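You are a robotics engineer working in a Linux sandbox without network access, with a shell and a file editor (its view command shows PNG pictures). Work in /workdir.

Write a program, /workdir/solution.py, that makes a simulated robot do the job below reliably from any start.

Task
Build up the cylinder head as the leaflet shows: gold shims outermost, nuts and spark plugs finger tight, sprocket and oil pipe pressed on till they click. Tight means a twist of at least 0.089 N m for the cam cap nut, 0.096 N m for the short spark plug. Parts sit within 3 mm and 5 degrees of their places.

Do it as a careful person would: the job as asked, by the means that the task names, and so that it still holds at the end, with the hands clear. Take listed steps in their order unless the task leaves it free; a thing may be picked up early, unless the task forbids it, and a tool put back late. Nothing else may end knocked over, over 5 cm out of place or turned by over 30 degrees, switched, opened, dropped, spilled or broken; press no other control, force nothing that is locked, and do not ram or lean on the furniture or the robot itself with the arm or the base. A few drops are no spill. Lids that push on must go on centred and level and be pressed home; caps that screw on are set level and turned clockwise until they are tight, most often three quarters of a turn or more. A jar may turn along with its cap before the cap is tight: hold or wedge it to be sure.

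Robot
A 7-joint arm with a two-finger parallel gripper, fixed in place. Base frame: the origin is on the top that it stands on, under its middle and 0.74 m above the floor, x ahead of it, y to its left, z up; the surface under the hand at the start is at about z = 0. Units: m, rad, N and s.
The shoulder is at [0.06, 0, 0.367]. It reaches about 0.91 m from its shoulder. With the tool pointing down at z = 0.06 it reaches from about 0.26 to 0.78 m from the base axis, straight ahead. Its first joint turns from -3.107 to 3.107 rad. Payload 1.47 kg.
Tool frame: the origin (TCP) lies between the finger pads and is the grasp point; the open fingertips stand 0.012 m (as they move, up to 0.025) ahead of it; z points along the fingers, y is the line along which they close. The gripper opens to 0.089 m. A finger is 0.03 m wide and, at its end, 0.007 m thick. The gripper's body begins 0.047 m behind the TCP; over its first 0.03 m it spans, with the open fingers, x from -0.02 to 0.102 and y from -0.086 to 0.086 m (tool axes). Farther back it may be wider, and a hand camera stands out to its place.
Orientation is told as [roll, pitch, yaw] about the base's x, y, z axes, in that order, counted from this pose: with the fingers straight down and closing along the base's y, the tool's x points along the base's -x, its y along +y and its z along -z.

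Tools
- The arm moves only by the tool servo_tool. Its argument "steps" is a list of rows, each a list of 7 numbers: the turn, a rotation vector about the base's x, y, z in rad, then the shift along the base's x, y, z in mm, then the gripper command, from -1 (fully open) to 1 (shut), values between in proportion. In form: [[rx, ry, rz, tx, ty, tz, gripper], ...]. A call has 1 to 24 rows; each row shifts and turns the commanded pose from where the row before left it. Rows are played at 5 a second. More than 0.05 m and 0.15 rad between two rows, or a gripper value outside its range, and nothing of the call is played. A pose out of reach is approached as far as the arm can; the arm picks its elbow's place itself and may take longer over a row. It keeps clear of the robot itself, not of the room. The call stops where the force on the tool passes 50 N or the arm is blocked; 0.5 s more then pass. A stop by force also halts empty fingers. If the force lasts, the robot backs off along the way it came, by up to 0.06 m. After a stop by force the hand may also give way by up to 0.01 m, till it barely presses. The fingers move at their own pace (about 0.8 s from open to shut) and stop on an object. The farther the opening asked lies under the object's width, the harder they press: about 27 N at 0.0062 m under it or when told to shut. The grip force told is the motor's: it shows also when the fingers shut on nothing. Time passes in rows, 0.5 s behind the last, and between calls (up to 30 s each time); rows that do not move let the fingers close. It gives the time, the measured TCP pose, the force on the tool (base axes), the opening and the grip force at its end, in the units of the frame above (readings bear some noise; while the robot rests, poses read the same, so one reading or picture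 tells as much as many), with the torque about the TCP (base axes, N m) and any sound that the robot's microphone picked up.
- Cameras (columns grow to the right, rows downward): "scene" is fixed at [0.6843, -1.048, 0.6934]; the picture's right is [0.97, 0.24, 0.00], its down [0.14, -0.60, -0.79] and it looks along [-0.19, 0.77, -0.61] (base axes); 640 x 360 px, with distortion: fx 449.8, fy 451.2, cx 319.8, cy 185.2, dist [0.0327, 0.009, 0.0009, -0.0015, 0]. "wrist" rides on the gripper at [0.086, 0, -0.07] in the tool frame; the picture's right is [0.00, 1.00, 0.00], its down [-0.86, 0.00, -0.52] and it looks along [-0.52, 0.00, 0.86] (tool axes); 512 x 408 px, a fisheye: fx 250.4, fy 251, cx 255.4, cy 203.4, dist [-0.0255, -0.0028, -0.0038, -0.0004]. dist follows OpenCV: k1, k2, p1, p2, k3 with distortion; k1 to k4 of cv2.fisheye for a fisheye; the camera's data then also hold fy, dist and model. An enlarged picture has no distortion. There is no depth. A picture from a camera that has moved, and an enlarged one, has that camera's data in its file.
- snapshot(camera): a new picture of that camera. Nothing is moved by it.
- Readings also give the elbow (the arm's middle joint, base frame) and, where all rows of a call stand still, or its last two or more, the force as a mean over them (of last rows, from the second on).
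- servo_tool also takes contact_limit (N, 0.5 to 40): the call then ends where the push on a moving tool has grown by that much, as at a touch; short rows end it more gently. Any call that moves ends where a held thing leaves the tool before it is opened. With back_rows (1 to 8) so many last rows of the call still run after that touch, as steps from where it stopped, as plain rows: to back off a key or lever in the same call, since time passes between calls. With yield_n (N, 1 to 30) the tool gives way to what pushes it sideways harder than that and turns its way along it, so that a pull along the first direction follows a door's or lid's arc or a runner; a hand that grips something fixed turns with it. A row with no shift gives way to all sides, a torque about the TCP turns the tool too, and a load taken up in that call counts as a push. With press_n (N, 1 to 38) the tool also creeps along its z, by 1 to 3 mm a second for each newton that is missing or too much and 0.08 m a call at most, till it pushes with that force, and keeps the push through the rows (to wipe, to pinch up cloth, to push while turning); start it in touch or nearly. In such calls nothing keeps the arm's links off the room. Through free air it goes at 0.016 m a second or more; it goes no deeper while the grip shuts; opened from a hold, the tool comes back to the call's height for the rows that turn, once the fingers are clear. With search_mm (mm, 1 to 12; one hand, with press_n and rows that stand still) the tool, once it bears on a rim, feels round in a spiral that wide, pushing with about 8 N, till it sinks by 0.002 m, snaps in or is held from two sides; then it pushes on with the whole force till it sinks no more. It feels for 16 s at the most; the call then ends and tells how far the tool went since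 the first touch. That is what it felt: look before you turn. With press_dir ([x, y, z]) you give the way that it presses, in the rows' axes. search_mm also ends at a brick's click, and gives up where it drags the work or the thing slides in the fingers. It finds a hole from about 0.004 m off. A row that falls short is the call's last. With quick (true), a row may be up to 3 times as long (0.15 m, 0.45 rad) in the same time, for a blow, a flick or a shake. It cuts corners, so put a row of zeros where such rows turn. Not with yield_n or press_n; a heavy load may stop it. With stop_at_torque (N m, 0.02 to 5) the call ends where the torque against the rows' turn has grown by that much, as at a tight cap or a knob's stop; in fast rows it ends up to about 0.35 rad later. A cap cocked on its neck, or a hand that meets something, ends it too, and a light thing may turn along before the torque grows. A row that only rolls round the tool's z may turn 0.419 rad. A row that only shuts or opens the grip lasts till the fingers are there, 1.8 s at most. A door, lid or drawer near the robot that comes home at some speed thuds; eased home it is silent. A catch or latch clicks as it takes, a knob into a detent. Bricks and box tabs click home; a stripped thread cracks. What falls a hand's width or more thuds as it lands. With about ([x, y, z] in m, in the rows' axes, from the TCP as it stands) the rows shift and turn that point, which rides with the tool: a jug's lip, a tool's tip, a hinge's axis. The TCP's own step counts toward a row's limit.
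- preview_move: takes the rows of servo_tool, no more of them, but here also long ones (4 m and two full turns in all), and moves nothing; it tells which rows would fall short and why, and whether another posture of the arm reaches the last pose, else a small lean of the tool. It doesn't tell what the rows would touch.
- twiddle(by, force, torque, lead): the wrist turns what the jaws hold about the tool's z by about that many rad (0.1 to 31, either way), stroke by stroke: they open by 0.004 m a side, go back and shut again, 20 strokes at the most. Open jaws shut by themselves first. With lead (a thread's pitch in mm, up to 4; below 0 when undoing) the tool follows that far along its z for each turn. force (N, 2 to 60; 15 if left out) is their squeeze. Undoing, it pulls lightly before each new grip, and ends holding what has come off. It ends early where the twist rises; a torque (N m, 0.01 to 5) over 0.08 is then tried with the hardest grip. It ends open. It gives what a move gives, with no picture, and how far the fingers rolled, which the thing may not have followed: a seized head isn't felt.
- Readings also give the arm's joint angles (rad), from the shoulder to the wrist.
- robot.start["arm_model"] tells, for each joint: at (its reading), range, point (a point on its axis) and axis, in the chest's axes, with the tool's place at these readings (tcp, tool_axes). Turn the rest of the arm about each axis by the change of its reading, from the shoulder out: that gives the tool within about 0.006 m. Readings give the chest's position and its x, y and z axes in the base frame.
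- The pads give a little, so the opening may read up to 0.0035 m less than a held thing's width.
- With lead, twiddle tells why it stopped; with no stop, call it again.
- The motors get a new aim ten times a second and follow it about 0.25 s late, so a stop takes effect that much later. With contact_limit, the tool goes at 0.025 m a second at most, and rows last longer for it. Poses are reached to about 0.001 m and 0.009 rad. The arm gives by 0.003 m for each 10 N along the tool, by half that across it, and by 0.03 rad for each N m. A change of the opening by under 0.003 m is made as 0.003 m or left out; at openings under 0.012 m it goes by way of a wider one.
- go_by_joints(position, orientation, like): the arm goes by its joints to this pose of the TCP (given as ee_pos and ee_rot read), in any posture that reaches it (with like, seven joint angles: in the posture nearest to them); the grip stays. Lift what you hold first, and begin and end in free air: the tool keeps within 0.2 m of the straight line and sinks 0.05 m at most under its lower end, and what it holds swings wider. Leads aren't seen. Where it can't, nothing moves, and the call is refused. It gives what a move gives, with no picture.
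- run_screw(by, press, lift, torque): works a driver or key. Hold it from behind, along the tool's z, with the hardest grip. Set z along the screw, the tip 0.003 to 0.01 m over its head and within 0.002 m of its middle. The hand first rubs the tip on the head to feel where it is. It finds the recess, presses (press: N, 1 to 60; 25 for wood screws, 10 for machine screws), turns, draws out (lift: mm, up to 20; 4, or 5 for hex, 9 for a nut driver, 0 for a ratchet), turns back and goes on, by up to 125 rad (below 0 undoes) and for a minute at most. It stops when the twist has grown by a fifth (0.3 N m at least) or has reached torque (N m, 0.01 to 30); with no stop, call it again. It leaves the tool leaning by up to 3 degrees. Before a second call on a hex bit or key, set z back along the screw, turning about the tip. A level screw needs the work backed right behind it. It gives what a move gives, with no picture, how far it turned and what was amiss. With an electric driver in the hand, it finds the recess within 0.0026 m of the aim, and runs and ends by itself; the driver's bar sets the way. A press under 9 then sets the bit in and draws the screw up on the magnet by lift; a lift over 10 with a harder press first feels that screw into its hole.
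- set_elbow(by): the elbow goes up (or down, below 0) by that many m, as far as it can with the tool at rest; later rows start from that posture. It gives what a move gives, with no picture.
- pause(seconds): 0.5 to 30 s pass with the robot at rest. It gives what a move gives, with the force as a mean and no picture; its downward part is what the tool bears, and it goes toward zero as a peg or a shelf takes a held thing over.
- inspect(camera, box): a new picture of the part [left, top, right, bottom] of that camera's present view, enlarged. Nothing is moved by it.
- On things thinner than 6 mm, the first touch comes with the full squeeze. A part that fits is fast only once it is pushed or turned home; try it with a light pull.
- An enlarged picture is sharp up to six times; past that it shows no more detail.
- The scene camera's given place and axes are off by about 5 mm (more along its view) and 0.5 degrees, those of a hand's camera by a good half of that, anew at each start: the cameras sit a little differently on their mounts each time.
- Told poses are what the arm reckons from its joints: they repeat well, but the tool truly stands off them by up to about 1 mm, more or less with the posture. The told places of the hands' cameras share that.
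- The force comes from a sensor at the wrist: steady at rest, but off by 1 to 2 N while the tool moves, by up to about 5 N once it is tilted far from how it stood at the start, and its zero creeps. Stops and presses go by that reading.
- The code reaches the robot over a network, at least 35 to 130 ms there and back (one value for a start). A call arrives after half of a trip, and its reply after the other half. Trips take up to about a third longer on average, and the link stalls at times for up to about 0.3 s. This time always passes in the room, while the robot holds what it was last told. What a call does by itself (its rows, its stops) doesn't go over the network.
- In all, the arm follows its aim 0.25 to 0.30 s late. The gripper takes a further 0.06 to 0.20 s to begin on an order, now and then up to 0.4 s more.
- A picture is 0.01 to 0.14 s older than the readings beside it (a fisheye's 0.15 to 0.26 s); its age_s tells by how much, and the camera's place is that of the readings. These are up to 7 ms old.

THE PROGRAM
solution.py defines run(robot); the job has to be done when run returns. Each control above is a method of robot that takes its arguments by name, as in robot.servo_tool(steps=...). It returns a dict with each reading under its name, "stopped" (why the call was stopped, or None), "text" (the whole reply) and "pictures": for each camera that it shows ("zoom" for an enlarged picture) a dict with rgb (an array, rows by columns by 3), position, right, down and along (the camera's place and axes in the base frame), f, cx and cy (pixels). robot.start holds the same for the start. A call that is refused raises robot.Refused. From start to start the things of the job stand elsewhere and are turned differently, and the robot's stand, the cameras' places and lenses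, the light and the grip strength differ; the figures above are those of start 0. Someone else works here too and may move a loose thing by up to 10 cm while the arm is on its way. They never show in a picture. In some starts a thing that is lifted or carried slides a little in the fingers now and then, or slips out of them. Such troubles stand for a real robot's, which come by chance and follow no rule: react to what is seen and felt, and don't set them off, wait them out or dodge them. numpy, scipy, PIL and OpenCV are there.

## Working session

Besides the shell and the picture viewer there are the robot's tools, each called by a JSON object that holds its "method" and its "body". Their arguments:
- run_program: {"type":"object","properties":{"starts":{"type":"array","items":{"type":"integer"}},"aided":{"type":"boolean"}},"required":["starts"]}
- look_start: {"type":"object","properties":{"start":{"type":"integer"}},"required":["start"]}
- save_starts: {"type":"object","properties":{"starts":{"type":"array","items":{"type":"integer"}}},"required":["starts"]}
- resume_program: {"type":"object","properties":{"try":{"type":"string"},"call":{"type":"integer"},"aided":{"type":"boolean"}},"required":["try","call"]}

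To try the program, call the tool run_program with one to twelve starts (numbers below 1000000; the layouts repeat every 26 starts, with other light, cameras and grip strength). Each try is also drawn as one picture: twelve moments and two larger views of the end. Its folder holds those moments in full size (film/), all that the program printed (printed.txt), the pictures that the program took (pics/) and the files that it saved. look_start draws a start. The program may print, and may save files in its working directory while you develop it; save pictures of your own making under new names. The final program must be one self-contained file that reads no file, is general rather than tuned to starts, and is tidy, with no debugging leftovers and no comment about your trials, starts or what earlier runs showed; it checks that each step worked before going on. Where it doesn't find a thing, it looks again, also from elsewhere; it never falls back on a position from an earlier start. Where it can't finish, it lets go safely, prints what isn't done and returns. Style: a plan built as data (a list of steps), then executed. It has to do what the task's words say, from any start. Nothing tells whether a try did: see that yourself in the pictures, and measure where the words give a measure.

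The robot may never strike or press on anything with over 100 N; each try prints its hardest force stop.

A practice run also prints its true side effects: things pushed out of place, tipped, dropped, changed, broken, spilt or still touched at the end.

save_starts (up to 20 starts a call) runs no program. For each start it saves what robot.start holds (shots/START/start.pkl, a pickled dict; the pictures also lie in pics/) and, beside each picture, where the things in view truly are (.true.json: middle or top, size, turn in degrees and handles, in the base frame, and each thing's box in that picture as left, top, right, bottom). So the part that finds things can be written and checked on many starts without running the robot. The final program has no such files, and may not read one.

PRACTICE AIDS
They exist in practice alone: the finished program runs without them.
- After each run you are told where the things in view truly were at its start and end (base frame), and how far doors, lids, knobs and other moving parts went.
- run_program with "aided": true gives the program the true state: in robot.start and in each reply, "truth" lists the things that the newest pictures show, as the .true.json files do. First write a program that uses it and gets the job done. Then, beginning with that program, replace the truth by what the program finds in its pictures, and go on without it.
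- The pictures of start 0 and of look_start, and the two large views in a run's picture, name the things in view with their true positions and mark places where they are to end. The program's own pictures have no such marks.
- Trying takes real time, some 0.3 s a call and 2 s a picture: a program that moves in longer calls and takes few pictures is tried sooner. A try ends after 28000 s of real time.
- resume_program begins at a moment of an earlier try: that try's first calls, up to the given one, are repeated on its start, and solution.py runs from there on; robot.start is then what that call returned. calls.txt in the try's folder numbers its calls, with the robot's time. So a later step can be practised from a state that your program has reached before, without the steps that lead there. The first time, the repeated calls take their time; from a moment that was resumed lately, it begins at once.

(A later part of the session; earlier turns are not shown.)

View /workdir/v/a.png

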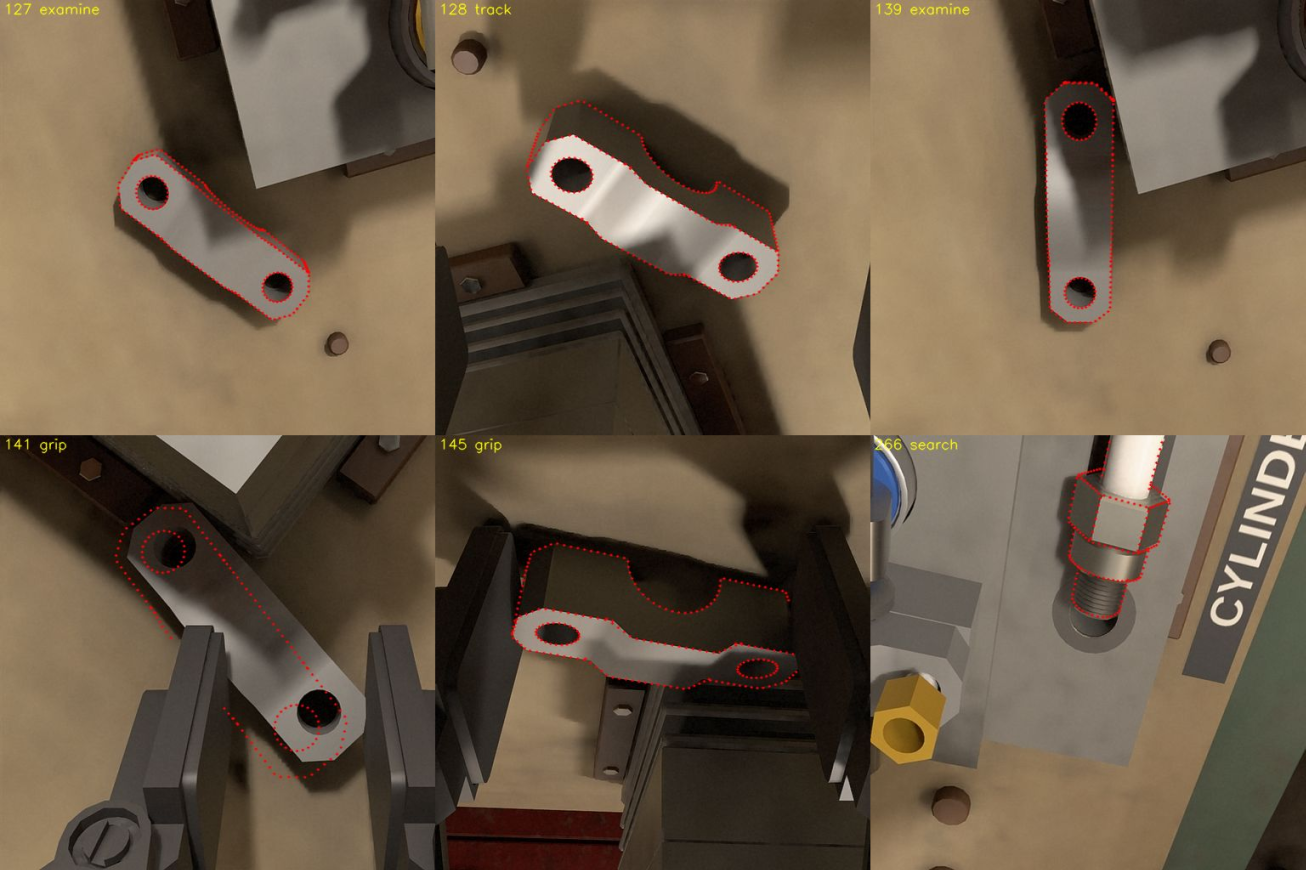

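```bash
cd /workdir; ls src dev | head -120; wc -l src/*; cat build.sh
```

```text
dev:
arm1.py
devlog.py
dl.sh
drop.py
dropcfg.py
e1.py
e2.py
e3.py
e4.py
e5.py
e6.py
e7.py
e8.py
e_common.py
g1.py
g2.pkl
g2.py
g3.py
g4.py
g5.py
geo.py
inv18.py
lay.py
lg.sh
lib.py
mksub.py
p1.py
p10.py
p11.py
p12.py
p13.py
p14.py
p2.py
p3.py
p4.py
p5.py
p6.py
p7.py
p8.py
p9.py
par.sh
quick.py
sub.py
subset.py
t1.py
t10.py
t11.py
t12.py
t13.py
t14.py
t15.py
t16.py
t17.py
t18.py
t19.py
t2.py
t20.py
t21.py
t22.py
t23.py
t24.py
t25.py
t25d.py
t26.py
t27.py
t3.py
t30.py
t31.py
t32.py
t33.py
t4.py
t40.py
t41.py
t42.py
t43.py
t44.py
t45.py
t5.py
t50.py
t51.py
t52.py
t53.py
t54.py
t55.py
t6.py
t60.py
t61.py
t62.py
t7.py
t70.py
t71.py
t72.py
t73.py
t74.py
t75.py
t76.py
t77.py
t78.py
t79.py
t8.py
t9.py
trace.py
truth.py
x0.py
x1.py

src:
10_geometry.py
20_models.py
25_kinds.py
30_vision.py
40_hand.py
45_find.py
47_parts.py
50_bench.py
55_scout.py
60_grasp.py
70_fitter.py
   213 src/10_geometry.py
    69 src/20_models.py
   155 src/25_kinds.py
   256 src/30_vision.py
   264 src/40_hand.py
   110 src/45_find.py
   141 src/47_parts.py
   185 src/50_bench.py
   281 src/55_scout.py
   268 src/60_grasp.py
   299 src/70_fitter.py
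  2241 total
#!/bin/sh
# build.sh            -> the final program;  build.sh a.py b.py -> library + those files (development)
if [ $# -eq 0 ]; then cat src/*.py > solution.py; else cat src/*.py "$@" > solution.py; fi
python3 -m py_compile solution.py && wc -l solution.py
```

```bash
cd /workdir; cat src/55_scout*
```

```text
# ---------------------------------------------------------------- looking around

SEARCH_AREA = (-400, 400), (TABLE_EDGE + 2, 230)
STATIONS = [(0, -90), (160, -90), (320, -90), (320, 135), (160, 135), (0, 135), (-160, 135), (-320, 135), (-320, -90), (-160, -90)]
MARKED, PLAIN, DOUBTFUL, ABSENT = 0.12, 0.06, -0.04, -0.3     # evidence for a part, as a share of its girth
SEEN, CLEARLY_SEEN, HEAD_SEEN = 0.45, 0.62, 0.22    # matches at which a thing counts as being where it is expected
HOME = 2.5      # the gap at which a part counts as seated


class Scout:
    """Finds the kit and keeps the bench's picture of it up to date."""

    def __init__(self, bench):
        self.bench, self.hand = bench, bench.hand
        self.mistaken = []      # parts that were not there when looked at from near

    def find_head(self):
        bench, hand = self.bench, self.hand
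        hand.line(shift(z=max(0, 345 - hand.aim[2, 3])) @ hand.aim)
        for bench.head in board_guesses(View(hand.robot.start["pictures"]["scene"])):
            middle = apply(bench.head, (0, -20, DECK))
            hand.by_joints(hand.arm.solve(bench.viewpoint(middle, 400)))
            views = [hand.picture(middle, 160)]
            fit = find_head(views[0], bench.head)
            if fit.match > 0.55:
                bench.head = levelled(fit.pose)
                views += [bench.look(apply(bench.head, (0, -20, DECK)), 125, 240, *way) for way in ((1.7, -0.3), (-1.7, 0.1))]
                hand.mounting, bench.head = calibrate(views, bench.head)
                return
        raise DeadEnd("the cylinder head was not found")

    def find_head_again(self):
        bench = self.bench
        fit = find_head(bench.look(apply(bench.head, (0, -20, DECK)), 170, 380), bench.head)
        if fit.match > SEEN and distance(fit.pose, bench.head) > 2.5:
            bench.move_head(levelled(fit.pose))

    def survey(self, side=0.0):
        """Looks over the whole bench for the parts that are missing."""
        bench, views, wide = self.bench, [], []
        for u, v in STATIONS:
            views.append(bench.look(apply(bench.head, (u, v, BOARD_TOP)), 165, 355, side))
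            if bench.leaflet is None and v > 0 and abs(u) < 200:
                wide.append(self.hand.picture(apply(bench.head, (u, 270, BOARD_TOP)), 260))
        if wide:
            bench.leaflet = find_leaflet(wide, bench.head)
            bench.parts = [Part(kind, bench.head @ kind.homes[0], looks=1) for kind in KINDS.values() if len(kind.homes) == 1]
            for T in bench.head @ SHIMS[0].homes:
                shares = [tint_of(kind, T, views) for kind in SHIMS]
                if max(shares) > 0.3:
                    bench.parts.append(Part(SHIMS[np.argmax(shares)], T, looks=1))
        self.take_stock(views, *SEARCH_AREA, DOUBTFUL)

    def search_near(self, place):
        """Looks for missing parts as far around the place as a thing may be moved."""
        u, v, _ = apply(inv(self.bench.head), place)
        views = [self.bench.look(apply(self.bench.head, (u, v, BOARD_TOP)), 175, 355, side) for side in (-0.7, 0.7)]
        self.take_stock(views, (u - 150, u + 150), (max(v - 150, TABLE_EDGE + 2), v + 150), PLAIN)

    def search_head(self, part):
        """Looks for a part that may have fallen on the head. Tells whether it is there."""
        bench, kind, before = self.bench, part.kind, part.centre
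        views = [self.fitted_to_head(bench.look(apply(bench.head, (0, -20, DECK + 10)), 125, 270, side, slant))
                 for side, slant in ((-0.8, -0.5), (-0.8, 0.4), (0.8, 0.4), (0.8, -0.5))]
        fit = find_on_head(kind, views, bench.head, bench.bodies([part]))
        if fit.evidence < MARKED * kind.shape.girth:
            return False
        part.pose = fit.pose @ kind.twin if kind.twin is not None and fit.pose[2, 2] < 0 else fit.pose
        self.note_look(part, views, before)
        return True

    def search_holders(self, kind, place, reach):
        """Looks for a missing part in its holders within reach of the place. Tells whether it is there."""
        bench = self.bench
        for part in [Part(kind, bench.head @ T) for T in kind.homes]:
            is_vacant = all(np.linalg.norm(other.centre - part.centre) > 12 for other in bench.parts)
            if is_vacant and np.linalg.norm((part.centre - place)[:2]) < reach and self.examine(part):
                bench.parts.append(part)
                return True
        return False

    def take_stock(self, views, x, y, least):
        bench = self.bench

        def convinces(kind, fit):
            centre = apply(fit.pose, kind.shape.centre)
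            mistakes = sum(part.kind is kind and np.linalg.norm(part.centre - centre) < 10 for part in self.mistaken)
            return fit.evidence > (least + 0.12 * mistakes ** 2) * kind.shape.girth

        self.forget_missing(views)
        wanted = {kind: kind.count - sum(part.kind is kind for part in bench.parts) for kind in KINDS.values() if kind.rests}
        for kind, fit in find_parts({kind: n for kind, n in wanted.items() if n}, views, bench.head, bench.bodies(), x, y, convinces):
            bench.parts.append(Part(kind, fit.pose))

    def forget_missing(self, views):
        """Drops the loose parts that the pictures show not to be where they were."""
        bench = self.bench
        loose = [part for part in bench.parts if part.kind.rests and not part.fitted and part is not bench.held]
        for view in views:
            view.explain(bench.bodies(loose), bench.head)
        for part in loose:
            shape, near = part.kind.shape, showing(views, part.centre, 25)
            fit = refine(shape, part.pose, near, slack=(2, 2, 0.3, 0.01, 0.01, 0.05), screens=bench.bodies([part]))
            if fit.evidence < ABSENT * shape.girth:
                bench.parts.remove(part)

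    def loose_part(self, kind):
        """A part of that kind that has been seen from near: one astray on the head, else one that gave no trouble and stands upright."""
        bench = self.bench
        for attempt, side in enumerate((1.5, -1.5, 0.7, None)):
            while loose := [part for part in bench.parts if part.kind is kind and not part.fitted]:
                part = min(loose, key=lambda part: part.troubles - 0.9 * abs(part.pose[2, 2]) - 5 * is_on_head(part.centre, bench.head))
                if part.looks or self.verify(part):
                    return part
            if self.search_holders(kind, np.zeros(3), np.inf):
                return bench.parts[-1]
            if attempt == 1 and self.search_head(part := Part(kind, bench.head)):
                bench.parts.append(part)
                return part
            if side:
                self.survey(side)
        raise DeadEnd(f"no {kind.name} was found")

    def lose(self, part):
        self.bench.parts.remove(part)
        if not self.search_holders(part.kind, part.centre, 40):
            self.search_near(part.centre)

    def trace_dropped(self, part, step):
        """Finds a part that fell out of the fingers."""
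        if np.linalg.norm((part.centre - apply(step.pose_at(self.bench.head, 0), part.kind.shape.centre))[:2]) < 15:
            step.part, part.fitted, part.pose = part, True, step.pose_at(self.bench.head, step.engage)
            self.gauge(step)
        elif not (is_on_head(part.centre, self.bench.head, 70) and self.trace_on_head(part, step)):
            self.trace_on_bench(part, step)

    def trace_on_head(self, part, step):
        """Tells whether the part is on the head, be it in the way in or astray."""
        if not self.search_head(part):
            return False
        part.fitted = step.is_entered(self.bench.head, part.pose)
        step.part, step.fast = (part, step.fast) if part.fitted else (None, False)
        return True

    def trace_on_bench(self, part, step):
        step.part, step.fast = None, False
        self.lose(part)
        if sum(other.kind is part.kind for other in self.bench.parts) < part.kind.count:
            self.survey()

    def verify(self, part):
        """Examines a loose part, and looks for it round about if it is not there."""
        there = self.search_head(part) if is_on_head(part.centre, self.bench.head) else self.examine(part)
        if not there:
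            self.mistaken.append(part)
            self.lose(part)
        return there

    def examine(self, part):
        """Sees from two sides how a loose part lies. Tells whether it is there."""
        bench, kind, before = self.bench, part.kind, part.centre
        radius, others = kind.shape.radius + 25, bench.bodies([part])

        def merit(fits):
            return sum(fit.evidence for fit in fits) - 0.3 * kind.shape.girth * (not is_stable(kind, fits[0].pose, bench.head, others))

        views = [bench.look(before, radius, 160 + radius, *way) for way in ((-0.8, -0.5), (0.8, -0.2))]
        for view in views:
            view.explain(others, bench.head)
        fits = [refine(kind.shape, part.pose, views, (4, 3, 2, 1.2, 0.8), (3, 3, 0.3, 0.01, 0.01, 0.05), screens=others)]
        fits += identify(kind, before, views, bench.head, others, reach=10, tries=9)
        fit, edges = max(((fit, edge_support(kind.shape, fit.pose, views, others)) for fit in fits), key=merit)
        if fit.evidence < PLAIN * kind.shape.girth and edges.match < CLEARLY_SEEN or kind.tint and tint_of(kind, fit.pose, views) < 0.1:
            return False
        turned = kind.twin is not None and fit.pose[:3, 2] @ part.pose[:3, 2] < -0.5
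        part.pose = fit.pose @ kind.twin if turned else fit.pose
        self.note_look(part, views, before)
        return True

    def note_look(self, part, views, place_before):
        if part.kind.hollow:
            self.tell_ends(part, views)
        part.looks = 1 + part.looks * (np.linalg.norm(part.centre - place_before) < 3)

    def tell_ends(self, part, views):
        bench, others = self.bench, self.bench.bodies([part])
        vote = right_way_round(part.kind, part.pose, views, others)
        along = wrap(heading_of(part.pose[:, 2]) - bench.arm.outward(part.centre))
        for side, slant in itertools.product([wrap(2 * along) / 2], (-0.7, 0.6)):
            if abs(vote) < 25:
                vote += right_way_round(part.kind, part.pose, [bench.look(part.centre, 30, 180, side, slant)], others)
        if vote < 0:
            part.pose = part.pose @ part.kind.twin

    def track(self, part):
        """Corrects the pose of the part under the hand. Tells whether it is still there, as far as can be seen."""
        shape = part.kind.shape
        view = self.hand.picture(part.centre, shape.radius + 15)
        fit = refine(shape, part.pose, [view], slack=(3, 3, 0.2, 0.01, 0.01, 0.03), screens=self.bench.bodies([part]))
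        if fit.length < 2.5 * shape.radius:
            return True
        if fit.match < SEEN or part.kind.tint and tint_of(part.kind, fit.pose, [view]) < 0.05:
            return False
        part.pose = fit.pose
        return True

    def sight_grip(self):
        """Sees how the part sits in the fingers while it still lies where it was. Tells whether it was seen there."""
        bench, kind = self.bench, self.bench.held.kind
        view = self.hand.picture(apply(self.hand.tool @ bench.in_hand, kind.shape.centre), kind.shape.radius + 10)
        T, slack = view.tool @ bench.in_hand, (1.5, 1.5, 0.2, 0.01 + kind.sway, 0.01, 0.01)
        fit = refine(kind.shape, T, [view], (2, 1.2, 0.8), slack, levelled(T)[:3, :3], bench.bodies())
        if fit.match > SEEN:
            bench.in_hand = inv(view.tool) @ fit.pose
        return fit.match > SEEN

    def sight_slip(self, view):
        """Sees whether the held part has slid or swung between the pads."""
        bench, shape, sway, axes = self.bench, self.bench.held.kind.shape, self.bench.held.kind.sway, view.tool[:3, :3]
        T, screens, pinch = view.tool @ bench.in_hand, bench.bodies(), apply(view.tool, (0, 0, 18))
        firm = refine(shape, T, [view], (1.2, 0.8), (0.15, 0.15 + 10 * sway, 0.15, 0.002 + sway / 2, 0.002, 0.002), axes, screens)
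        starts = [pose(-drop * retreat_of(view.tool)) @ turned_about(firm.pose, pinch, swing * axes[:, 1])
                  for drop, swing in ((0, 0), (3, 0), (7, 0), (0, 0.12), (0, -0.12), (0, 0.25), (0, -0.25))]
        slid = max((refine(shape, S, [view], slack=(1, 0.3, 3, 0.004, 0.15, 0.004), axes=axes, screens=screens) for S in starts),
                   key=lambda fit: fit.evidence)
        moved = np.linalg.norm(apply(slid.pose, shape.corners) - apply(T, shape.corners), axis=1).max()
        marked = moved > 2.5 or np.linalg.norm(rotvec_between(T, slid.pose)) > 0.09
        bench.in_hand = inv(view.tool) @ (slid if marked and slid.match > max(firm.match + 0.12, SEEN) else firm).pose

    def sight_head(self, view):
        """The head frame as this picture shows it."""
        bench = self.bench
        screens = [(part.kind.shape, part.pose) for part in bench.parts if part.fitted and part is not bench.held]
        screens += [(bench.held.kind.shape, view.tool @ bench.in_hand)] if bench.held else []
        return refine(HEAD, bench.head, [view], (4, 3, 2, 1.2, 0.8), (3, 3, 0.3, 0.002, 0.002, 0.005), screens=screens)

    def fitted_to_head(self, view):
        """The view, with its camera placed by how the head shows in it."""
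        head = self.sight_head(view)
        if head.match > HEAD_SEEN:
            view.camera = self.bench.head @ inv(head.pose) @ view.camera
        return view

    def sight_seat(self, step):
        """The head frame and the held part's pose, both from one picture."""
        bench, shape = self.bench, step.kind.shape
        view = self.hand.picture(apply(step.pose_at(bench.head, step.engage), shape.centre), max(65, shape.radius + 20))
        self.sight_slip(view)
        fit = self.sight_head(view)
        if fit.match < HEAD_SEEN:
            raise Setback("the head is not where it was")
        if distance(fit.pose, bench.head) > 2.5:
            bench.move_head(levelled(fit.pose))
        return fit.pose, view.tool @ bench.in_hand

    def gauge(self, step):
        """Sees how far the part that was let go is from its seat."""
        bench, part, shape = self.bench, step.part, step.kind.shape
        radius, others, views = max(50, shape.radius + 15), bench.bodies([part]), []
        gaps = np.linspace(0, max(step.gap_of(bench.head, part.pose)[0], step.thread, 3), 3)
        axes = step.axes(bench.head)
        for way in (None, (1.3, -0.5), (-1.3, -0.5)):
            view = bench.look(part.centre, radius, 150 + radius, *way) if way else self.hand.picture(part.centre, radius)
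            views.append(self.fitted_to_head(view))
            starts = [step.pose_at(bench.head, gap) @ rot_z(roll) for gap in gaps for roll in headings(60 if step.thread else 1, 20)]
            fit = max((refine(shape, T, views, (2, 1.2, 0.8), (0.3, 0.3, 3, 0.01, 0.01, 0.01), axes, others) for T in starts),
                      key=lambda fit: fit.evidence)
            if not step.guided:
                beside = slide(shape, step.pose_at(bench.head, 1), views, 14)[1]
                beside = refine(shape, beside, views, slack=(3, 3, 1, 0.05, 0.05, 0.05), screens=others)
                fit = beside if beside.match > fit.match + 0.12 else fit
            seen = fit.match > SEEN and not (part.kind.tint and tint_of(part.kind, fit.pose, views) < 0.05)
            if seen and step.has_reached(bench.head, fit.pose, HOME + step.thread * (not step.fast)):
                break
        if seen:
            part.pose = fit.pose
        if not (seen and step.has_reached(bench.head, part.pose, step.thread + step.play + 1)) and not self.trace_on_head(part, step) and not seen:
            self.trace_on_bench(part, step)
        if not step.part:
            raise Setback("it is not on its seat")
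```

```bash
cd /workdir; cat src/70_fitter.py
```

```text
# ---------------------------------------------------------------- taking, fitting and fastening

TRIES = 20
NUDGES = (0, 0, 0), (0, 1.3, 0), (0, -1.3, 0), (1.3, 0, 0), (-1.3, 0, 0)    # how far beside the way in one try after another aims
SINK = 0.8      # how much deeper than the pinch the hand is sent, as it ends a little short
LEAD, TIGHT = 1.25, 0.13    # the threads' pitch in mm, and the twist to end at in N m


class Fitter:
    def __init__(self, robot):
        self.hand = Hand(robot)
        self.bench = Bench(self.hand)
        self.scout, self.planner = Scout(self.bench), Planner(self.bench)
        self.troubles = (Setback, robot.Refused, ValueError, cv2.error)     # the last two: a picture with nothing in it to fit
        self.move = None

    def is_done(self, step):
        return (step.part is not None and step.has_reached(self.bench.head, step.part.pose, HOME)
                and (step.fast or not (step.thread or step.clicks)))

    def persist(self, step, work, is_done):
        """Works till it is done and the hand is empty, and sets things right after each setback. Tells whether it got there."""
        for _ in range(TRIES):
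            try:
                self.recover(step)
                if not is_done(step):
                    work(step)
            except self.troubles as trouble:
                print(f"{step}: {trouble}")
                self.planner.shunned += [self.move.pick.tool, self.move.put.tool] if self.move else []
            if is_done(step) and not self.bench.held:
                return True
        return False

    def carry_out(self, step, later_steps):
        for later in later_steps if step.overhangs else ():
            self.persist(later, self.move_aside, lambda later: not self.overhung(later.kind))
        self.hand.heard_click = False
        if not self.persist(step, self.work_on, self.is_done):
            raise DeadEnd("too many tries came to nothing")

    def overhung(self, kind):
        return [part for part in self.bench.parts
                if part.kind is kind and OVERHANG.distance(apply(inv(self.bench.head), part.centre[None]))[0] < 0]

    def move_aside(self, step):
        part = self.overhung(step.kind)[0]
        if part.looks or self.scout.verify(part):
            self.pick_up(part, self.planner.move_aside(part, step))
            self.set_down(self.move.put, self.move.put.tool @ self.move.in_hand)

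    def work_on(self, step):
        """Takes a part once, and brings it as near to the end of the step as that grip allows."""
        part = step.part or self.scout.loose_part(step.kind)
        move = self.planner.move_for(part, step)
        self.pick_up(part, move)
        if not move.to_seat:
            step.part, part.fitted = None, False
            self.set_down(move.put, move.put.tool @ move.in_hand)
            return
        self.insert(step)
        to_screw = step.thread and self.present_hold().axial
        if to_screw:
            self.check_thread(step)
        step.part, part.fitted = part, True
        if step.clicks and not step.pressed_free:
            step.fast = self.click(step)
        if to_screw:
            step.fast = self.screw(step)
        self.let_go(move.put)
        self.scout.gauge(step)
        if step.pressed_free and step.has_reached(self.bench.head, part.pose, step.play):
            self.press(step)

    def pick_up(self, part, move):
        hand, bench, self.move = self.hand, self.bench, move
        part.troubles += 1
        if move is None:
            part.looks = 0
            raise Setback(f"there is no way to take the {part.kind.name}")
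        way, out = move.pick.way, unit(move.pick.way)
        bench.travel(pose(way) @ move.pick.tool, move.pick.opening)
        if not self.scout.track(part) and part.looks < 2 and not part.fitted:
            self.scout.verify(part)
            raise Setback("it is not as it was")
        tool = part.pose @ inv(move.in_hand)
        if distance(tool, move.pick.tool) > 2.5 and not self.planner.room(tool, move.hold, bench.obstacles([part]), way):
            raise Setback("it has shifted")
        hand.line(pose(way) @ tool)
        hand.advance(pose(-SINK * out) @ tool, 10, 5)
        reached = (hand.tool[:3, 3] - tool[:3, 3]) @ out < 2
        if not (reached and self.grip(part, tool)):
            bench.held = None
            hand.set_opening(move.pick.opening)
            hand.line(pose(way) @ tool)
            part.looks = 0
            if not reached:
                self.scout.search_near(part.centre)
            raise Setback("the fingers did not get it" if reached else "the fingers met something")
        if not part.fitted:
            hand.follow([pose(share * way + lift * EZ) @ hand.aim for share, lift in ((0.2, 2), (1, 2), (1, 10))])
            self.check_held()

    def grip(self, part, tool):
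        """Shuts the fingers. They have the part if they stop at its width, or wider on a part that is seen to lie skewed in them."""
        hand, bench, hold = self.hand, self.bench, self.move.hold
        hand.set_opening(0)
        for aside in np.copysign(1, apply(inv(hand.tool), tool[:3, 3])[0]) * np.array([1.6, -3.2]) if part.kind.snug else ():
            if hand.opening > hold.width + 2.5:
                hand.set_opening(hand.opening + 6)
                hand.line(hand.aim @ shift(aside), rests=1)
                hand.set_opening(0)
        if not -3.5 < hand.opening - hold.width < hold.skew + 2.5:
            return False
        offset = apply(inv(hand.tool), tool[:3, 3])
        bench.held, bench.in_hand = part, shift(offset[0], 0, offset[2]) @ self.move.in_hand
        return self.scout.sight_grip() or hand.opening < hold.width + 2.5

    def present_hold(self):
        return replace(self.move.hold, tool=inv(self.bench.in_hand))

    def has_lost_hold(self):
        return self.hand.opening < self.move.hold.width - 4.5

    def check_held(self):
        if self.has_lost_hold():
            raise Setback("it slipped out of the fingers")

    def check_slide(self, step):
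        """A part that has slid in the fingers must still leave them room at the seat, and a screwed one be held square."""
        bench, move, hold = self.bench, self.move, self.present_hold()
        if distance(bench.in_hand, move.in_hand) > 2.5 or np.linalg.norm(rotvec_between(bench.in_hand, move.in_hand)) > 0.07:
            tool = step.correction(move.put.tool @ bench.in_hand, move.put.tool @ move.in_hand) @ move.put.tool
            if step.thread and not step.stands and not hold.axial or not self.planner.room(tool, hold, bench.obstacles()):
                raise Setback("it has slid in the fingers")

    def set_down(self, stance, goal):
        """Sets the held part down at that pose."""
        hand, bench, part = self.hand, self.bench, self.bench.held
        bench.travel(pose(stance.way) @ goal @ inv(bench.in_hand))
        self.check_held()
        self.scout.sight_slip(hand.picture(apply(hand.tool @ bench.in_hand, part.kind.shape.centre), part.kind.shape.radius + 15))
        tool = goal @ inv(bench.in_hand)
        hand.line(pose(0.4 * stance.way) @ tool)
        hand.advance(shift(z=-2) @ tool, 3, 4)
        self.let_go(stance)
        part.looks = 0
        if stance is not self.move.pick:
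            part.pose = settled(part.kind, part.pose, bench.head)

    def let_go(self, stance):
        hand, bench = self.hand, self.bench
        bench.held.pose = hand.tool @ bench.in_hand
        bench.held = None
        if hand.command > 0.99:
            hand.set_opening(stance.opening)
        hand.line(pose(stance.way) @ hand.aim, rests=1)

    def insert(self, step):
        """Brings the held part in as far as it goes without being screwed or clicked."""
        hand, bench = self.hand, self.bench
        if step.part and step.has_reached(bench.head, step.part.pose, step.engage) and self.push_in(step, bench.head):
            return
        step.part, bench.held.fitted = None, False
        for nudge in NUDGES:
            self.back_out(step)
            T = nearest_to(self.move.put.tool @ bench.in_hand, step.pose_at(bench.head, step.standoff) @ step.kind.symmetries)
            bench.travel(step.correction(self.move.put.tool @ bench.in_hand, T) @ self.move.put.tool)
            if self.push_in(step, self.line_up(step, step.axes(bench.head) @ nudge * step.guided)):
                return
        raise Setback("it does not go in")

    def line_up(self, step, nudge):
        """Brings the held part square before its seat, just short of touching. Gives the head frame as seen from there."""
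        for _ in range(4):
            self.check_held()
            head, T = self.scout.sight_seat(step)
            self.check_slide(step)
            goal = nearest_to(T, pose(nudge) @ step.pose_at(head, step.engage + 3) @ step.kind.symmetries)
            gap, aside = step.gap_of(pose(nudge) @ head, T)
            self.hand.line(step.correction(T, goal) @ self.hand.aim, 15, rests=1)
            if gap < step.engage + 6 and aside < 0.8:
                break
        return head

    def push_in(self, step, head):
        hand, bench, out, free_force = self.hand, self.bench, step.out(head), self.hand.force

        def gap():
            return step.gap_of(head, hand.tool @ bench.in_hand)[0]

        goal = pose(-out * (max(gap() - step.thread, 0) + 2)) @ hand.aim
        for _ in range(4):
            before = gap()
            hand.line(goal, 3 if step.engage > 10 else 1.5, contact_limit=step.push)
            if gap() < step.thread + step.play or before - gap() < 1:
                break
        if gap() > step.thread + step.play and step.feels:
            hand.follow([], rests=2, press_n=10, search_mm=3, press_dir=(-out).tolist())
            hand.aim = hand.tool
        hand.ease(free_force)
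        self.check_held()
        short, aside = step.gap_of(head, hand.tool @ bench.in_hand)
        if short > step.engage + 2 and step.guided:     # it touched early, so it hangs lower in the fingers than it seemed
            bench.in_hand = pose(-min(short - step.engage, 5) * out @ hand.tool[:3, :3]) @ bench.in_hand
        return short < step.thread + step.play and aside < 4.5

    def back_out(self, step):
        gap, aside = step.gap_of(self.bench.head, self.hand.tool @ self.bench.in_hand)
        if -20 < gap < step.standoff and aside < 12:
            self.hand.line(pose(step.out(self.bench.head) * (step.standoff - gap)) @ self.hand.aim, 10)

    def click(self, step):
        """Pushes on, harder each time, till the part is heard to click."""
        hand, out, free_force = self.hand, step.out(self.bench.head), self.hand.force
        stiffness = 1.4 + 1.6 * (out @ hand.tool[:3, 2]) ** 2
        for force in step.clicks:
            if not hand.heard_click:
                hand.line(pose(-out * (force / stiffness + 3)) @ hand.aim, 1.5, contact_limit=force)
                hand.ease(free_force)
        return hand.heard_click

    def press(self, step):
        hand, stance = self.hand, self.planner.to_press(step.part)
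        if stance is None:
            raise Setback("there is no way to press it")
        self.bench.travel(pose(stance.way) @ stance.tool, 0)
        hand.line(shift(z=6) @ stance.tool)
        hand.advance(shift(z=-3) @ stance.tool, 2, 3)
        step.fast = self.click(step)
        hand.line(pose(stance.way) @ stance.tool, rests=1)
        self.scout.gauge(step)

    def check_thread(self, step):
        """A part that sits on its thread can't be slid along it; a nut that can is upside down."""
        hand, bench, part = self.hand, self.bench, self.bench.held
        start, free_force = hand.tool, hand.force
        is_deep = step.gap_of(bench.head, start @ bench.in_hand)[0] < step.thread - 2.5
        hand.line(pose(step.out(bench.head) * (5 if is_deep else -5)) @ hand.aim, 1, rests=1, contact_limit=4.5)
        if distance(hand.tool, start) < 3.5:
            hand.ease(free_force)
            return
        if part.kind.twin is not None:
            part.pose, bench.in_hand = part.pose @ part.kind.twin, bench.in_hand @ part.kind.twin
        step.part, part.fitted = None, False
        raise Setback("it does not catch the thread")

    def screw(self, step):
        hand = self.hand
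        left = step.gap_of(self.bench.head, hand.tool @ self.bench.in_hand)[0] / LEAD * 2 * PI + 12
        while left > 1:
            rolled, tight = hand.twiddle(min(left, 25), TIGHT, LEAD)
            if tight:
                return True
            left -= max(rolled, 5)
        return False

    def recover(self, step):
        """Empties the hand after a try that came to nothing."""
        hand, bench, part = self.hand, self.bench, self.bench.held
        if part is None:
            return
        hand.aim = hand.tool
        if self.has_lost_hold():
            self.let_go(Stance(hand.tool, 20, 0, HOVER * EZ))
            self.scout.trace_dropped(part, step)
        elif part.fitted:
            self.let_go(self.move.pick)
        else:
            self.back_out(step)
            self.scout.find_head_again()
            put = self.planner.put_away(part, self.present_hold(), step)
            self.set_down(put or self.move.pick, put.tool @ bench.in_hand if put else part.pose)

    def withdraw(self, step):
        """Leaves the hand empty and well above the work."""
        for _ in range(3):
            try:
                self.recover(step)
                self.hand.line(shift(z=max(0, 260 - self.hand.aim[2, 3])) @ self.hand.aim)
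                return
            except self.troubles as trouble:
                print(f"{step}: {trouble}")


def run(robot):
    plan, fitter = build_plan(), Fitter(robot)
    step = plan[0]
    try:
        fitter.scout.find_head()
        fitter.scout.survey()
        for k, step in enumerate(plan):
            fitter.carry_out(step, plan[k + 1:])
    except (DeadEnd, *fitter.troubles) as trouble:
        print(f"Stopped: {trouble}.")
    fitter.withdraw(step)
    undone = [str(step) for step in plan if not fitter.is_done(step)]
    print("Not done: " + "; ".join(undone) if undone else "The cylinder head is built up.")
```

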